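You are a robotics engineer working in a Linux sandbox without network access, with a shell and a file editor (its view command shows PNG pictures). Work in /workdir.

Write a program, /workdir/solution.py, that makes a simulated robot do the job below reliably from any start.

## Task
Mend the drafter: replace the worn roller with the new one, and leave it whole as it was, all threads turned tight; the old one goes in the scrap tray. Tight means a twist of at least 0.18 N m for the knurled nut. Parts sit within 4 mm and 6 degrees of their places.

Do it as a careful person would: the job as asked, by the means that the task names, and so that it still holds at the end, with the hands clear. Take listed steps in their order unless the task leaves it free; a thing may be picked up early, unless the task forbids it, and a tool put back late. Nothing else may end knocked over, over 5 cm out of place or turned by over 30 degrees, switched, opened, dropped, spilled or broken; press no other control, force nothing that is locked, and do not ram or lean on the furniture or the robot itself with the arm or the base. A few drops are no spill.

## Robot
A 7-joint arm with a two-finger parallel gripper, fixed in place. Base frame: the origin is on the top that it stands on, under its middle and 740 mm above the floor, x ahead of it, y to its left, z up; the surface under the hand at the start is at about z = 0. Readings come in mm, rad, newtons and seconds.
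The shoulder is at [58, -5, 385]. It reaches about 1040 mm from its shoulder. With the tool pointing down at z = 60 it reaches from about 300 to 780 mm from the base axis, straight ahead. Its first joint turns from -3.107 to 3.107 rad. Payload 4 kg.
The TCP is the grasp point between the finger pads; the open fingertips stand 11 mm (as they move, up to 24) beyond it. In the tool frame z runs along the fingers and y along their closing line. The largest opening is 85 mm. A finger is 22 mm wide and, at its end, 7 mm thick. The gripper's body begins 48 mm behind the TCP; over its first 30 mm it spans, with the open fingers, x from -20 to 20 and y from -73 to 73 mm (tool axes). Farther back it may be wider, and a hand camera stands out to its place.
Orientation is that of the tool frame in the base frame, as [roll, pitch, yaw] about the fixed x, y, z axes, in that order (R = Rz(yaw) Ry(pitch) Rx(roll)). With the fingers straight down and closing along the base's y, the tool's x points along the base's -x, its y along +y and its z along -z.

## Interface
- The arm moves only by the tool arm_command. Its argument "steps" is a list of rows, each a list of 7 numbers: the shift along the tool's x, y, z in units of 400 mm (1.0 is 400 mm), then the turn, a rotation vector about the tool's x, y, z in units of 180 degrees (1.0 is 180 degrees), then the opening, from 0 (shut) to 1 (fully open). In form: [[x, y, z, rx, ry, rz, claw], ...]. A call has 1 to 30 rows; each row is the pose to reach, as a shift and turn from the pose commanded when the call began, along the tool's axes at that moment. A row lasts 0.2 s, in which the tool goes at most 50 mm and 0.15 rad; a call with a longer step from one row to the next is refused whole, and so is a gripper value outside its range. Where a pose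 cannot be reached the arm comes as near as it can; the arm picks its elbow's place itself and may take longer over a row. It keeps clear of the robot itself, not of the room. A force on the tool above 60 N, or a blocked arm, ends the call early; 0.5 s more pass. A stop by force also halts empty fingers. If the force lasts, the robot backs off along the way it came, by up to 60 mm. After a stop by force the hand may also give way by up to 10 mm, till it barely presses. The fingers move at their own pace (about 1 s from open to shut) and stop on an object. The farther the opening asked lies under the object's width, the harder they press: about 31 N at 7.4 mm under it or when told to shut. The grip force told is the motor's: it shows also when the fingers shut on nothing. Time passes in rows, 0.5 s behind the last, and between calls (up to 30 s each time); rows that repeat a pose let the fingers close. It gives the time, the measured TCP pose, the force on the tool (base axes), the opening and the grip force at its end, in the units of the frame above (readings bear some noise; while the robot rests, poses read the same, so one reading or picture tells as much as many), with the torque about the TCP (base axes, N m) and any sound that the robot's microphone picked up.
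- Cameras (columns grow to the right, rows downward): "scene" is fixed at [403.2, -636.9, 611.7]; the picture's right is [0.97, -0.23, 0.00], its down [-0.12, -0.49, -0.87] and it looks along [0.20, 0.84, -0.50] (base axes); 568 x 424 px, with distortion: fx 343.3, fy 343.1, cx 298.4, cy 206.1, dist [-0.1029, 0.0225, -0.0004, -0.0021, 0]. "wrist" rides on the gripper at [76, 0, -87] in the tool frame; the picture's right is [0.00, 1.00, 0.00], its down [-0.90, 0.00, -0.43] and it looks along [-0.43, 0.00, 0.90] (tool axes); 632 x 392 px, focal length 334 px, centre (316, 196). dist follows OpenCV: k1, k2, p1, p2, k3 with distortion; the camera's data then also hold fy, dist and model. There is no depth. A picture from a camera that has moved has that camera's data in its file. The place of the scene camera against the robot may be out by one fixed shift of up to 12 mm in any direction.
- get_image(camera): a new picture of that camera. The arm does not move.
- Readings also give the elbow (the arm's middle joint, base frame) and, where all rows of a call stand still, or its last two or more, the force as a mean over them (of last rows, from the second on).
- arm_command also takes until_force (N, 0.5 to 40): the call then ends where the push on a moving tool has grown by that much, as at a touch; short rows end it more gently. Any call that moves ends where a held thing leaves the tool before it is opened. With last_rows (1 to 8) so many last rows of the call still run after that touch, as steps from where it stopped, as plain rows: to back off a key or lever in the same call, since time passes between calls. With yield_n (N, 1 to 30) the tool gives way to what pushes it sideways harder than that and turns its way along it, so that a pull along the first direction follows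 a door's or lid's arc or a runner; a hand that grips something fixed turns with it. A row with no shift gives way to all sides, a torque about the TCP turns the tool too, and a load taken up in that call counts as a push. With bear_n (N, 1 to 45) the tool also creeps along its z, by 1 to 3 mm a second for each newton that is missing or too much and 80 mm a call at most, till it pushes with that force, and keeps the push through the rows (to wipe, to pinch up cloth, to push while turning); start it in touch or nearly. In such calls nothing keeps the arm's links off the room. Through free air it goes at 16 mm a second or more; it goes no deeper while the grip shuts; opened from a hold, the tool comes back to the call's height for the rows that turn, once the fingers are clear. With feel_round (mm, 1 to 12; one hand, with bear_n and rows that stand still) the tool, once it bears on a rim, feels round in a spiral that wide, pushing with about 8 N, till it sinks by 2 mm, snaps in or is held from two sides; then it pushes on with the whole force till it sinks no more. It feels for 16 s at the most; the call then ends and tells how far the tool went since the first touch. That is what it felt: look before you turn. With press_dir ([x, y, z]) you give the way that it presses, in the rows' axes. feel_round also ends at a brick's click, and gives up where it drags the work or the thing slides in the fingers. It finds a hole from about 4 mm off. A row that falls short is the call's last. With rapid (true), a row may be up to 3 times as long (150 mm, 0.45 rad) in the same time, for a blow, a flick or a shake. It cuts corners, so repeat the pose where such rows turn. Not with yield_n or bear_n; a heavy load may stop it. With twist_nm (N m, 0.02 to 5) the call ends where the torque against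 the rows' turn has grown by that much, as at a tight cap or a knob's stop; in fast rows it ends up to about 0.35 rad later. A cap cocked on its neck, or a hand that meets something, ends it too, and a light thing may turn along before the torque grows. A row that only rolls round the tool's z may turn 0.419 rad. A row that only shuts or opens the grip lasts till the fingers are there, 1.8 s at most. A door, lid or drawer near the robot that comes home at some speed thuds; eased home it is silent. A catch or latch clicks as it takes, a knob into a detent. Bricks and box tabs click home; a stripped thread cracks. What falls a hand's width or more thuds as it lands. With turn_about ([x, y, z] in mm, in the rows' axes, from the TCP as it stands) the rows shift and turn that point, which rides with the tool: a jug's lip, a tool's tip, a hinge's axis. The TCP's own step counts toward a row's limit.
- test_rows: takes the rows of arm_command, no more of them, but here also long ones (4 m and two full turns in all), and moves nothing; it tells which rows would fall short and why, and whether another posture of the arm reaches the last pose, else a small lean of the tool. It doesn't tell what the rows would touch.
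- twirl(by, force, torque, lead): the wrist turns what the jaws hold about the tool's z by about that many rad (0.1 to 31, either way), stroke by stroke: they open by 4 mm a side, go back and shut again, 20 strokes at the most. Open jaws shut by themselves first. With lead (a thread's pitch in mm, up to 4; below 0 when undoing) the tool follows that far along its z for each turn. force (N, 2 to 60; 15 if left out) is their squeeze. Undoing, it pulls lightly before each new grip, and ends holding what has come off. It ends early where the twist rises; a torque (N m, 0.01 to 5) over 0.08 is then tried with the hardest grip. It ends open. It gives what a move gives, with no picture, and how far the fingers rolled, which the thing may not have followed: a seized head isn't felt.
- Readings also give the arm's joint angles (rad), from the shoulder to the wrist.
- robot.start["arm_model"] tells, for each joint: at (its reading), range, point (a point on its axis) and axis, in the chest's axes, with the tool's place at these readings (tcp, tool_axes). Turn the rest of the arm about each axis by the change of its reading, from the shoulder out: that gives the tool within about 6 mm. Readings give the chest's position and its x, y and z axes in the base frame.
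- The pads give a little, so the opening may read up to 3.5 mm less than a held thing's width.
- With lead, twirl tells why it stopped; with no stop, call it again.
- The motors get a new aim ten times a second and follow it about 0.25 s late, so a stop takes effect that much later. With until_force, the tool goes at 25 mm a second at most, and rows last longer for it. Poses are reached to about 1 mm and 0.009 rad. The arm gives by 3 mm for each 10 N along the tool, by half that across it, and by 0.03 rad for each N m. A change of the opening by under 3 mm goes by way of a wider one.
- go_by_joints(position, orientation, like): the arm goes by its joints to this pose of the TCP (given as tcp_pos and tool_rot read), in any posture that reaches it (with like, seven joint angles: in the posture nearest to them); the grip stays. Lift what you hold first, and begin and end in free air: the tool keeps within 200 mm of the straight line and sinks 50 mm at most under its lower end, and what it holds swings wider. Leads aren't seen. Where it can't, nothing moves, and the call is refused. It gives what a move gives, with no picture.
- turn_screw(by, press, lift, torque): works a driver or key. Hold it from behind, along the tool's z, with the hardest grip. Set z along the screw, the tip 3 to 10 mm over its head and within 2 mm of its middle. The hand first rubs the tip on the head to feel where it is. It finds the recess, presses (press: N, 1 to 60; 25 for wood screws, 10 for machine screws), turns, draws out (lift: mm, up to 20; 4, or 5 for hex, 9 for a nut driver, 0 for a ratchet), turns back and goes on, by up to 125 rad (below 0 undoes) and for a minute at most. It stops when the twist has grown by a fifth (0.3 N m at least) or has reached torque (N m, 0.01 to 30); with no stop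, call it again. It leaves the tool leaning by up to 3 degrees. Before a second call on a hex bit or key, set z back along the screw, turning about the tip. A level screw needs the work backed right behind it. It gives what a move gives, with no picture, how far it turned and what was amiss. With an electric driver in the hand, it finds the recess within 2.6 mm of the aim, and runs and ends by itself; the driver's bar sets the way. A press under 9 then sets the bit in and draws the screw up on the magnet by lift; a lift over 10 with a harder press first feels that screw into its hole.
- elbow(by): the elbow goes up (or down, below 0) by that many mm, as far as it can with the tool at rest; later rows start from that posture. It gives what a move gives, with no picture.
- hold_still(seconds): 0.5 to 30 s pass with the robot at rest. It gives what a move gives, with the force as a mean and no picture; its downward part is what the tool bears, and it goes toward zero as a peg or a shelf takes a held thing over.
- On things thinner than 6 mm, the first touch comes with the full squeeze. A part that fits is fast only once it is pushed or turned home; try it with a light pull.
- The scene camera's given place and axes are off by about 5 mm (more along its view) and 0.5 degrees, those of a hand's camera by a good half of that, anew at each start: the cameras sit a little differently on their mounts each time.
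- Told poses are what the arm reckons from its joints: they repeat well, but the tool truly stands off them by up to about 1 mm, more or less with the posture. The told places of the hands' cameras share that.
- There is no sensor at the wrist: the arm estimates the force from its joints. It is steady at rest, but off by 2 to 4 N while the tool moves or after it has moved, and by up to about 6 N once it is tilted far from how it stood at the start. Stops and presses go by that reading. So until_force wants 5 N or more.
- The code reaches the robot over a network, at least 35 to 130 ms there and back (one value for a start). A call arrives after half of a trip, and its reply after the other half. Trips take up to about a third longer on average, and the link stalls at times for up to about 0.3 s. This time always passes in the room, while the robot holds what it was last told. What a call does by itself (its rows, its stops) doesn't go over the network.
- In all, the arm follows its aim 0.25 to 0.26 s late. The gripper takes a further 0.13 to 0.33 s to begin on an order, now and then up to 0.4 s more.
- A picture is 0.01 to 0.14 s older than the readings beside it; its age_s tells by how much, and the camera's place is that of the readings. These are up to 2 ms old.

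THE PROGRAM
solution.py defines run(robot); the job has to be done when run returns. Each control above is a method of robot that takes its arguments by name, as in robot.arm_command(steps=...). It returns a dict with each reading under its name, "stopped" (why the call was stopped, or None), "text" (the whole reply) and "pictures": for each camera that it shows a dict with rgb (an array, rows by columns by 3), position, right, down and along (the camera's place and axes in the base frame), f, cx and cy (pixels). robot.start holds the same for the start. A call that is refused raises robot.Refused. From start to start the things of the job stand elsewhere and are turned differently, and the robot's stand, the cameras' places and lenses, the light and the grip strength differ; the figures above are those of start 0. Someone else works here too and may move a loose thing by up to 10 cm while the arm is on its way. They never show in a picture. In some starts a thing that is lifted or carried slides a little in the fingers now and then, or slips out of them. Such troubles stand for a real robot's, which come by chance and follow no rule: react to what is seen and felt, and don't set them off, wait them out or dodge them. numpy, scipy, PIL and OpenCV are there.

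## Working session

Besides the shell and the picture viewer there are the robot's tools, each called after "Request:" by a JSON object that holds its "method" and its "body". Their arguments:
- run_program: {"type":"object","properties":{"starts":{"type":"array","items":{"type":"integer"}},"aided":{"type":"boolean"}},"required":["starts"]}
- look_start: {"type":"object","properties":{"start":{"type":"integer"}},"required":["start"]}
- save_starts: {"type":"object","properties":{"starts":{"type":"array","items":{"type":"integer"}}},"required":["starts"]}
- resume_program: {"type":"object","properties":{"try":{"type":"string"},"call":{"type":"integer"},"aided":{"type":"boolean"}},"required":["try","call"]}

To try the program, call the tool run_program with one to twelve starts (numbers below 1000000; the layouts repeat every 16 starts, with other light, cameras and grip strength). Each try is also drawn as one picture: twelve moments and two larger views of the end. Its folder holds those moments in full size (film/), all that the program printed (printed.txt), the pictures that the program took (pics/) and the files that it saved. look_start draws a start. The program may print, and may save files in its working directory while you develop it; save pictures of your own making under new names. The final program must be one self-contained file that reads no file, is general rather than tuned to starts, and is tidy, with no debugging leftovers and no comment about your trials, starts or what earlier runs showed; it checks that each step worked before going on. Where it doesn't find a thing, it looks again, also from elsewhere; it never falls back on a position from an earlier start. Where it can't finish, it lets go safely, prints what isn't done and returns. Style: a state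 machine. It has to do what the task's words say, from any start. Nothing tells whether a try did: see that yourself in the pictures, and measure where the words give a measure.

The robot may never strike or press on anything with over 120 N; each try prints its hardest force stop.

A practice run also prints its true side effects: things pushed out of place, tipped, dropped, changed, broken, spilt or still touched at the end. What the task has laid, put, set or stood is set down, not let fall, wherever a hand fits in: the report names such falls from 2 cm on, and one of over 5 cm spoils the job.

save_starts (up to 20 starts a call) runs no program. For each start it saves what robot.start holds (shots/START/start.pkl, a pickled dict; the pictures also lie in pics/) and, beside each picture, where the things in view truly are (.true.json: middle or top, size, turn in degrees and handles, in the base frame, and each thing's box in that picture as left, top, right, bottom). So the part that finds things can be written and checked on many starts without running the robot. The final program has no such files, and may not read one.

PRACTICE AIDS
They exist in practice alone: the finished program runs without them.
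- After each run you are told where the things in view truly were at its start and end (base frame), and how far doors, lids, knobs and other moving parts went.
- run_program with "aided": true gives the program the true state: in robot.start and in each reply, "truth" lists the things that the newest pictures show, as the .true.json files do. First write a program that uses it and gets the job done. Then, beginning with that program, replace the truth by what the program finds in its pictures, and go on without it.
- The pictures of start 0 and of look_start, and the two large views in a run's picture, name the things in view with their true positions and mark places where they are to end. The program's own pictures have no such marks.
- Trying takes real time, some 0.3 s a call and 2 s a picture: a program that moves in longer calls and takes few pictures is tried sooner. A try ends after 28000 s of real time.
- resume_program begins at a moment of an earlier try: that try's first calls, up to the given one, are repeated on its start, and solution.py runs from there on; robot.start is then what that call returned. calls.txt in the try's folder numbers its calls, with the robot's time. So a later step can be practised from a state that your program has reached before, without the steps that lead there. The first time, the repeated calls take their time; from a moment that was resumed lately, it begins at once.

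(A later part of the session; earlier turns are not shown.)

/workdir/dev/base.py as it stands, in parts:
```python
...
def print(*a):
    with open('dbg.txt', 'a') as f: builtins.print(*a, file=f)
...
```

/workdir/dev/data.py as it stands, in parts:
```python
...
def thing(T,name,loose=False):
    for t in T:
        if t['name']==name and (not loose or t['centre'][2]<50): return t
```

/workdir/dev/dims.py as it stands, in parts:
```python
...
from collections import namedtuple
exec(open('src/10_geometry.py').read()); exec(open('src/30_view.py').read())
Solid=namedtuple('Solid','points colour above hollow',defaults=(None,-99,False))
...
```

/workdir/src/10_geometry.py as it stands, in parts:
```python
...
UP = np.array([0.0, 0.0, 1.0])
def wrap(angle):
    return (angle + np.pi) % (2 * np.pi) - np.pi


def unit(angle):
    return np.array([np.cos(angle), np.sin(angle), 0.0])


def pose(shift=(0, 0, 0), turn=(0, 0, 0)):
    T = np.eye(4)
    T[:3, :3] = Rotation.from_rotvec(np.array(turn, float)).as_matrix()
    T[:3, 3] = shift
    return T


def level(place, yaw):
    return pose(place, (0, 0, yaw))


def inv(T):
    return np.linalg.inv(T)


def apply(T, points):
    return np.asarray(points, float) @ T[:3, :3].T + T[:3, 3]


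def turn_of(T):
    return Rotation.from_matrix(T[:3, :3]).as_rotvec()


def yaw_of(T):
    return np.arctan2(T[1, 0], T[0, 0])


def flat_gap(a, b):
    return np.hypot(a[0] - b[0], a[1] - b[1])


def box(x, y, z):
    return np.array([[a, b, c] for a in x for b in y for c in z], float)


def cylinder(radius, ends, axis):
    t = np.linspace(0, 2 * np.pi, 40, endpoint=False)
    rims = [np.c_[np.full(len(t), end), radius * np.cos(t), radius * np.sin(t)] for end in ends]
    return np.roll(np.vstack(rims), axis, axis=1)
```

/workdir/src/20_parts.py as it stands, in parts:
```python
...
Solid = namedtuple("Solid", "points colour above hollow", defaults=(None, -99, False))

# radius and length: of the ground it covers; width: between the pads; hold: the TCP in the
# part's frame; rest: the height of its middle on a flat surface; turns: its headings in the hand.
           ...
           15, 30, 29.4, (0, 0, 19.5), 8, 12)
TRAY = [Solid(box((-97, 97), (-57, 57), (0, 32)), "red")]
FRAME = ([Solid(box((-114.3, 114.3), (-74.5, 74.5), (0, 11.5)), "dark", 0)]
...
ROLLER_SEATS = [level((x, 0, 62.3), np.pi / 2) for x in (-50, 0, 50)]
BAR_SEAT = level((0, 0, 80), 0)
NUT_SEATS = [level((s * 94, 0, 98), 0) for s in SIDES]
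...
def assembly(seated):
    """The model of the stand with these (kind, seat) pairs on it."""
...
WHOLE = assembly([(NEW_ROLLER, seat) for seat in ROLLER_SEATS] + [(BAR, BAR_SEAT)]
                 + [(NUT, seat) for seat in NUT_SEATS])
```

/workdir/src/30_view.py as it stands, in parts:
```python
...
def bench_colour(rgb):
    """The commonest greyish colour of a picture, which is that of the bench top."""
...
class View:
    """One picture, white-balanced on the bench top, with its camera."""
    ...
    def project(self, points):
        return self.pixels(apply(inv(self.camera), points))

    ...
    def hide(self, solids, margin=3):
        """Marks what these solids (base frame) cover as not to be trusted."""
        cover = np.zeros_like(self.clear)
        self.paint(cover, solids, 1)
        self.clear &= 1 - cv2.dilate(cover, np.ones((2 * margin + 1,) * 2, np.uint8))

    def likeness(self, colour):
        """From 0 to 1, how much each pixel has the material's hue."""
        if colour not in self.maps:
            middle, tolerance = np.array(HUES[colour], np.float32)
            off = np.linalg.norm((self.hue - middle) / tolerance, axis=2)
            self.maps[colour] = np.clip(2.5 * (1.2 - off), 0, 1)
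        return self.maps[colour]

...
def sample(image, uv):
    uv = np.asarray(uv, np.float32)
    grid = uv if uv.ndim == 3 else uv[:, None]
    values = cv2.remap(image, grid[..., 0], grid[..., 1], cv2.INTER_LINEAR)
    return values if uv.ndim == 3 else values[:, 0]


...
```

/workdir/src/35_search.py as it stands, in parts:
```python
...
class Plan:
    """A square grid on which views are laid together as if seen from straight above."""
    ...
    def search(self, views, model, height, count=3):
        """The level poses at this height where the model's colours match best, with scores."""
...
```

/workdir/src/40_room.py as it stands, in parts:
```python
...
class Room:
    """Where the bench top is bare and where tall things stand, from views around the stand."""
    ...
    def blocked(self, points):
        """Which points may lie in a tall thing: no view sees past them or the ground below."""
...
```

```bash
cd /workdir && python3 - <<'E'
s=open('src/20_parts.py').read()
a=s.index("# radius and length"); b=s.index("TRAY = [")
s=s[:a]+'''# size: half its length, width and height; width: between the pads; hold: the TCP in its frame;
# twins: the turns that leave it looking the same; entry: how far over its seat it first touches.
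Kind = namedtuple("Kind", "model size width hold twins entry")

SIDES = (-1, 1)
PITCH = 1.25
TRAY_FLOOR = 4.0
TALLEST = 280.0


def spins(count):
    return [level((0, 0, 0), 2 * np.pi * k / count) for k in range(count)]


def roller(colour, radius):
    cots = [Solid(cylinder(radius, (s * 22.3, s * 53.8), 0), colour) for s in SIDES]
    steel = [Solid(cylinder(4, (s * 54, s * 72), 0)) for s in SIDES] + [Solid(cylinder(7, (-22, 22), 0))]
    twins = [spin @ pose(turn=(roll, 0, 0)) for spin in spins(2) for roll in np.linspace(-0.48, 0.48, 9)]
    return Kind(cots + steel, (72, radius, radius), 13.7, (0, 0, 15), twins, 26)


NEW_ROLLER = roller("teal", 13.9)
WORN_ROLLER = roller("brown", 13.2)
BAR = Kind([Solid(box((-108, 108), (-13, 13), (-1.5, 10)), "orange")]
           + [Solid(cylinder(4.6, (10, 10), 2) + (s * 94, 0, 0), "orange", hollow=True) for s in SIDES],
           (108, 13, 10), 26.0, (-28, 0, 22), spins(2), 19)
NUT = Kind([Solid(cylinder(15, (-8, 8), 2)), Solid(cylinder(14.5, (8, 8), 2), "gold"),
            Solid(cylinder(4.7, (8, 8), 2), "gold", hollow=True)],
           (15, 15, 8), 29.4, (0, 0, 19.5), spins(16), 7)
'''+s[b:]
open('src/20_parts.py','w').write(s)
s=open('src/10_geometry.py').read()
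s=s.replace('''def inv(T):''','''def raised(T, height):
    return pose(height * UP) @ T


def inv(T):''')
s=s.replace('''def flat_gap(a, b):
    return np.hypot(a[0] - b[0], a[1] - b[1])
''','''def tilt_of(T):
    return np.arccos(min(1.0, abs(T[2, 2])))


def flat_gap(A, B):
    return np.linalg.norm(A[:2, 3] - B[:2, 3])
''')
open('src/10_geometry.py','w').write(s)
E
cat > src/50_arm.py <<'E'


# ---------------------------------------------------------------- the arm

DOWN = pose(turn=(0, np.pi, 0))
SHOULDER = np.array([60.0, 0.0, 385.0])
WRIST = (0.0, 0.0, -310.0)
WRIST_REACH = (252.0, 715.0)
ROLL_LIMIT = 2.85
FULL_OPENING = 85.0
CARRY_HEIGHT = 160.0
SAFE_HEIGHT = 330.0
SURVEY_HEIGHT = 390.0

# Points on the gripper's body, the camera and the wrist, in the tool's frame.
HAND = np.vstack([box((-22, 22), (-68, -35, 35, 68), (-46, -80)),
                  box((45, 75, 105), (-48, 0, 48), (-70, -110)),
                  cylinder(52, (-120, -190), 2)[::5]])


class Setback(Exception):
    """A step did not work out and has to be tried again."""


def fingers(opening):
    """The solids of the two fingers at this opening, in the tool's frame."""
    tip, half = 24.2 - 13.2 * (opening / FULL_OPENING) ** 2.7, opening / 2
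    pads = [box((-11, 11), (s * half, s * (half + 8)), (tip - 38, tip)) for s in SIDES]
    links = [np.vstack([box((-18, 18), (s * half, s * (half + 18)), (tip - 32, tip - 45)),
                        box((-20, 20), (s * 10, s * 73), (-48, -60))]) for s in SIDES]
    return pads + links


def azimuth(place):
    return np.arctan2(place[1] - SHOULDER[1], place[0] - SHOULDER[0])


def radius(place):
    return np.hypot(place[0] - SHOULDER[0], place[1] - SHOULDER[1])


def at_radius(place, distance):
    return SHOULDER * (1, 1, 0) + distance * unit(azimuth(place)) + place[2] * UP


def tool_pose(place, roll, lean=(0, 0, 0)):
    """The tool pointing down; at a roll of 0 the wrist is mid-range, with the camera outward."""
    return level(place, azimuth(place) - np.pi + roll) @ DOWN @ pose(turn=lean)


def roll_of(T):
    return wrap(yaw_of(T) - azimuth(T[:3, 3]))


def in_reach(T):
    return WRIST_REACH[0] < np.linalg.norm(apply(T, WRIST) - SHOULDER) < WRIST_REACH[1]


class Arm:
    """Moves the tool. Each move is planned from the measured pose, which cancels its offset."""

    def __init__(self, robot):
        self.robot = robot
        self.reading = robot.start
        self.opening = min(robot.start["grip_width"], FULL_OPENING)

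    @property
    def tool(self):
        T = pose(self.reading["tcp_pos"])
        T[:3, :3] = Rotation.from_euler("xyz", self.reading["tool_rot"]).as_matrix()
        return T

    @property
    def width(self):
        return self.reading["grip_width"]

    @property
    def roll(self):
        last_joint = self.reading["joint angles"][6]
        return last_joint + wrap(roll_of(self.tool) - last_joint)

    def call(self, name, **arguments):
        """Runs one of the robot's controls and tells why it stopped, if it did."""
        try:
            self.reading = getattr(self.robot, name)(**arguments)
        except self.robot.Refused as refusal:
            raise Setback(f"{name} was refused: {refusal}") from refusal
        return self.reading["stopped"]

    def rows(self, steps, **limits):
        """Sends poses given in the frame of the tool as it is commanded now."""
        rows = [np.r_[step[:3, 3] / 400, turn_of(step) / np.pi, self.opening / FULL_OPENING] for step in steps]
        return self.call("arm_command", steps=np.array(rows).tolist(), **limits)

    def path(self, start, goal):
        """Poses a row apart, on a line that keeps clear of the base and within the wrist's range."""
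        ends, rolls = [], (self.roll, self.roll + wrap(roll_of(goal) - self.roll))
        if abs(rolls[1]) > max(ROLL_LIMIT + 0.1, abs(rolls[0]) + 0.1):
            rolls = rolls[0], roll_of(goal)
        for T, roll in zip((start, goal), rolls):
            ends.append(np.r_[T[:3, 3], roll, turn_of(inv(tool_pose(T[:3, 3], roll)) @ T)])
        nearest = min(radius(end) for end in ends)
        for count in range(1, 200):
            stops = np.linspace(*ends, count + 1)
            poses = [tool_pose(at_radius(s, max(radius(s), nearest)), s[3], s[4:]) for s in stops]
            steps = [inv(a) @ b for a, b in zip(poses, poses[1:])]
            if all(np.linalg.norm(s[:3, 3]) < 47 and np.linalg.norm(turn_of(s)) < 0.145 for s in steps):
                break
        return poses[1:]

    def follow(self, poses, **limits):
        """Goes through the poses and tells why it stopped, if it did."""
        origin, poses = self.tool, poses + poses[-1:]
        for first in range(0, len(poses), 20):
            leg = poses[first:first + 20]
            stopped = self.rows([inv(origin) @ T for T in leg], **limits)
            if stopped:
                return stopped
            origin = leg[-1]
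        return None

    def move(self, goal, **limits):
        stopped = self.follow(self.path(self.tool, goal), **limits)
        if stopped or np.linalg.norm(self.tool[:3, 3] - goal[:3, 3]) > 8:
            raise Setback(f"a move ended early: {stopped or 'out of reach'}")

    def feel(self, goal, force=8):
        """Moves gently and tells whether something stopped the tool on the way."""
        stopped = self.follow(self.path(self.tool, goal), until_force=force)
        if stopped and "left the tool" in stopped:
            raise Setback("the part slipped out of the fingers")
        return bool(stopped)

    def rise_to(self, height, **limits):
        if self.tool[2, 3] < height - 5:
            self.move(raised(self.tool, height - self.tool[2, 3]), **limits)

    def set_jaws(self, opening):
        self.opening = opening
        self.rows([np.eye(4)] * 3)

    def unfold(self, place, roll):
        """Goes to this pose in the plain posture, with the elbow on top."""
        goal = tool_pose(place, roll)
        try:
            self.call("go_by_joints", position=goal[:3, 3].tolist(),
                      orientation=Rotation.from_matrix(goal[:3, :3]).as_euler("xyz").tolist(),
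                      like=[float(azimuth(place)), 0.3, 0.0, 1.55, 0.0, 1.3, float(roll)])
        except Setback as setback:
            print(f"{setback}; going there in the present posture")
        self.move(goal)
E
cat > src/60_job.py <<'E'


# ---------------------------------------------------------------- the workplace

class Part:
    """A part of the drafter: its seat on the stand, and the pose T where it was last known."""

    def __init__(self, name, kind, seat, seated=True):
        self.name, self.kind, self.seat, self.seated = name, kind, seat, seated
        self.T = None


class Bench:
    """Knows where the stand, the tray and the parts are, and finds them again."""

    def __init__(self, robot, arm):
        self.robot, self.arm = robot, arm
        self.grey, self.mount = None, np.eye(4)
        self.stand = self.tray = self.room = None
        self.parts = []
        self.held, self.grip = None, np.eye(4)

    # -- pictures

    def picture(self, camera):
        return self.robot.get_image(camera=camera)["pictures"][camera]

    def look(self):
        view = View(self.picture("wrist"), self.grey)
        view.camera = view.camera @ self.mount
        view.hide([apply(self.arm.tool, solid) for solid in fingers(self.arm.width)],
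                  3 if self.room else 12)
        return view

    def seated(self):
        return assembly([(part.kind, part.seat) for part in self.parts if part.seated])

    def solids(self, parts):
        """The solids of these parts where they are now, in the base frame."""
        poses = [self.arm.tool @ self.grip if part is self.held else part.T for part in parts]
        return [apply(T, solid.points) for part, T in zip(parts, poses) if T is not None
                for solid in part.kind.model]

    def past_load(self, view):
        return view.without(self.solids([self.held] if self.held else []))

    # -- moving about

    def hits(self, T):
        """How many points of the hand would run into something at this tool pose."""
        points = apply(T, HAND)
        hit = self.room.blocked(points)
        points = apply(inv(self.stand), points)
        for solid in self.seated():
            hit |= ((points > solid.points.min(0) - 4) & (points < solid.points.max(0) + 4)).all(axis=1)
        return hit.sum()

    def effort(self, T):
        """How awkward a tool pose is to work in."""
        roll = roll_of(T)
        if abs(roll) > ROLL_LIMIT or not (in_reach(T) and in_reach(raised(T, CARRY_HEIGHT - T[2, 3]))):
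            return np.inf
        return (2 * self.hits(T) + 6 * tilt_of(T) + max(0.0, abs(roll) - 1.6)
                + 0.1 * abs(roll - self.arm.roll))

    def easiest(self, options, cost):
        costs = [cost(option) for option in options]
        if not costs or min(costs) == np.inf:
            raise Setback("the place is out of reach")
        return options[int(np.argmin(costs))]

    def travel(self, goal, height=CARRY_HEIGHT):
        """Brings the tool over the goal at this height, by a way that is clear."""
        goal = raised(goal, height - goal[2, 3])
        self.arm.rise_to(min(height, SAFE_HEIGHT))
        if self.room:
            way = [self.arm.tool] + self.arm.path(self.arm.tool, goal)
            hits = [self.hits(T) for T in way]
            if max(hits) > max(hits[0], hits[-1]):
                self.arm.rise_to(SAFE_HEIGHT)
                self.arm.move(raised(goal, max(0.0, SAFE_HEIGHT - height)))
        self.arm.move(goal)

    def look_around(self, place, rolls=(1.57, 0.0, -1.57)):
        """Yields views from high above a place."""
        place = at_radius(np.r_[place[:2], SURVEY_HEIGHT], np.clip(radius(place) - 60, 300, 600))
        for roll in sorted(rolls, reverse=self.arm.roll > 0):
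            self.travel(tool_pose(place, roll), SURVEY_HEIGHT)
            yield self.look()

    def likely_places(self, model, height, last):
        """Yields places to look for a thing: where it was, where the fixed camera shows it, all round."""
        if last is not None:
            yield last[:3, 3]
        scene = View(self.picture("scene"))
        for score, T in Plan(SHOULDER, 860, 4.0).search([scene], model, height):
            if score > 0.3 and not (self.room and self.room.blocked(T[None, :3, 3])[0]):
                yield T[:3, 3]
        middle = azimuth((self.arm.tool if self.stand is None else self.stand)[:3, 3])
        for turn in (0.0, 0.7, -0.7):
            yield SHOULDER + 520 * unit(middle + turn)

    # -- finding things

    def spot(self, views, model, height, near, spread, half=260):
        """The best match of a model in the views, around a place; None if there is no good one."""
        matches = []
        for score, guess in Plan(near, half).search(views, model, height):
            if score > 0.35 and not (self.room and self.room.blocked(guess[None, :3, 3])[0]):
                fit = Fit(views, model, guess, spread)
                if fit.quality > 0.2:
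                    matches.append((score + 0.3 * fit.quality, fit.T))
        return max(matches, key=lambda match: match[0])[1] if matches else None

    def hunt(self, model, height, last, spot):
        """Looks from one place after another till spot(view, place) finds the thing."""
        for place in self.likely_places(model, height, last):
            for view in self.look_around(place):
                T = spot(self.past_load(view), place)
                if T is not None:
                    return T
        raise Setback("it is nowhere to be seen")

    def survey(self):
        """Finds the stand and its worn roller, calibrates the hand's camera and maps the bench."""
        self.arm.rise_to(SURVEY_HEIGHT)
        self.arm.set_jaws(FULL_OPENING)
        self.room = None
        for place in self.likely_places(WHOLE, 0.0, None):
            self.arm.unfold(at_radius(np.r_[place[:2], SURVEY_HEIGHT], np.clip(radius(place) - 60, 300, 600)), 1.57)
            self.grey = bench_colour(self.picture("wrist")["rgb"])
            stand = self.spot([self.look()], WHOLE, 0.0, place, STAND_ANYWHERE, 400)
            if stand is not None:
                break
        else:
            raise Setback("the drafter is nowhere to be seen")
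        wide = list(self.look_around(stand[:3, 3]))
        stand = Fit(wide, WHOLE, stand, STAND_ANYWHERE, 12, MOUNT_ERROR).T
        teal = [np.mean([sample(view.likeness("teal"), view.project(apply(stand @ seat, COT_TOPS))).mean()
                         for view in wide]) for seat in ROLLER_SEATS]
        kinds = [WORN_ROLLER if share == min(teal) else NEW_ROLLER for share in teal]
        if min(teal) > 0.5 * np.median(teal):
            raise Setback("no roller looks worn")
        nut_seats = sorted(NUT_SEATS, key=lambda seat: radius((stand @ seat)[:3, 3]))
        self.parts = ([Part("roller", kind, seat) for kind, seat in zip(kinds, ROLLER_SEATS)]
                      + [Part("weighting arm", BAR, BAR_SEAT)] + [Part("nut", NUT, seat) for seat in nut_seats])
        close = []
        for roll in sorted((1.57, -1.57), reverse=self.arm.roll > 0):
            self.travel(tool_pose((stand @ nut_seats[0])[:3, 3], roll), 145)
            close.append(self.look())
        fit = Fit(wide + close, self.seated(), stand, STAND_ANYWHERE, 12, MOUNT_ERROR)
        if fit.quality < 0.5:
            raise Setback("the views of the drafter don't agree")
        self.mount = self.mount @ fit.mount
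        for view in wide:
            view.camera = view.camera @ fit.mount
        self.set_stand(fit.T)
        self.room = Room(wide, self.stand)
        return wide

    def set_stand(self, T):
        self.stand = T
        for part in self.parts:
            if part.seated:
                part.T = T @ part.seat

    def check_stand(self, *views):
        """Updates the stand's pose from close by; if it is not there, finds it anew and says so."""
        model = self.seated()
        fit = Fit([self.past_load(view) for view in views], model, self.stand, STAND_NEARLY)
        if fit.quality > 0.35:
            self.set_stand(fit.T)
            return
        T = self.hunt(model, 0.0, self.stand, lambda view, place: self.spot([view], model, 0.0, place, STAND_ANYWHERE))
        self.set_stand(facing(T, self.stand))
        raise Setback("the drafter was not where it had been")

    def spot_tray(self, views, near, half=260):
        bars = self.solids([part for part in self.parts if part.kind is BAR and part is not self.held])
        return self.spot([view.without(bars) for view in views], TRAY, 0.0, near, STAND_ANYWHERE, half)

    def spot_part(self, part, views, near, half=260):
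        others = self.solids([other for other in self.parts if other is not part and other.kind is part.kind])
        if part.kind is BAR and self.tray is not None:
            others.append(apply(self.tray, TRAY[0].points))
        T = self.spot([view.without(others) for view in views], part.kind.model, part.kind.size[2] + 3, near,
                      LYING[part.kind.hold], half)
        return T if T is None or part.T is None else facing(T, part.T)
E
```

```text
(no output)
```

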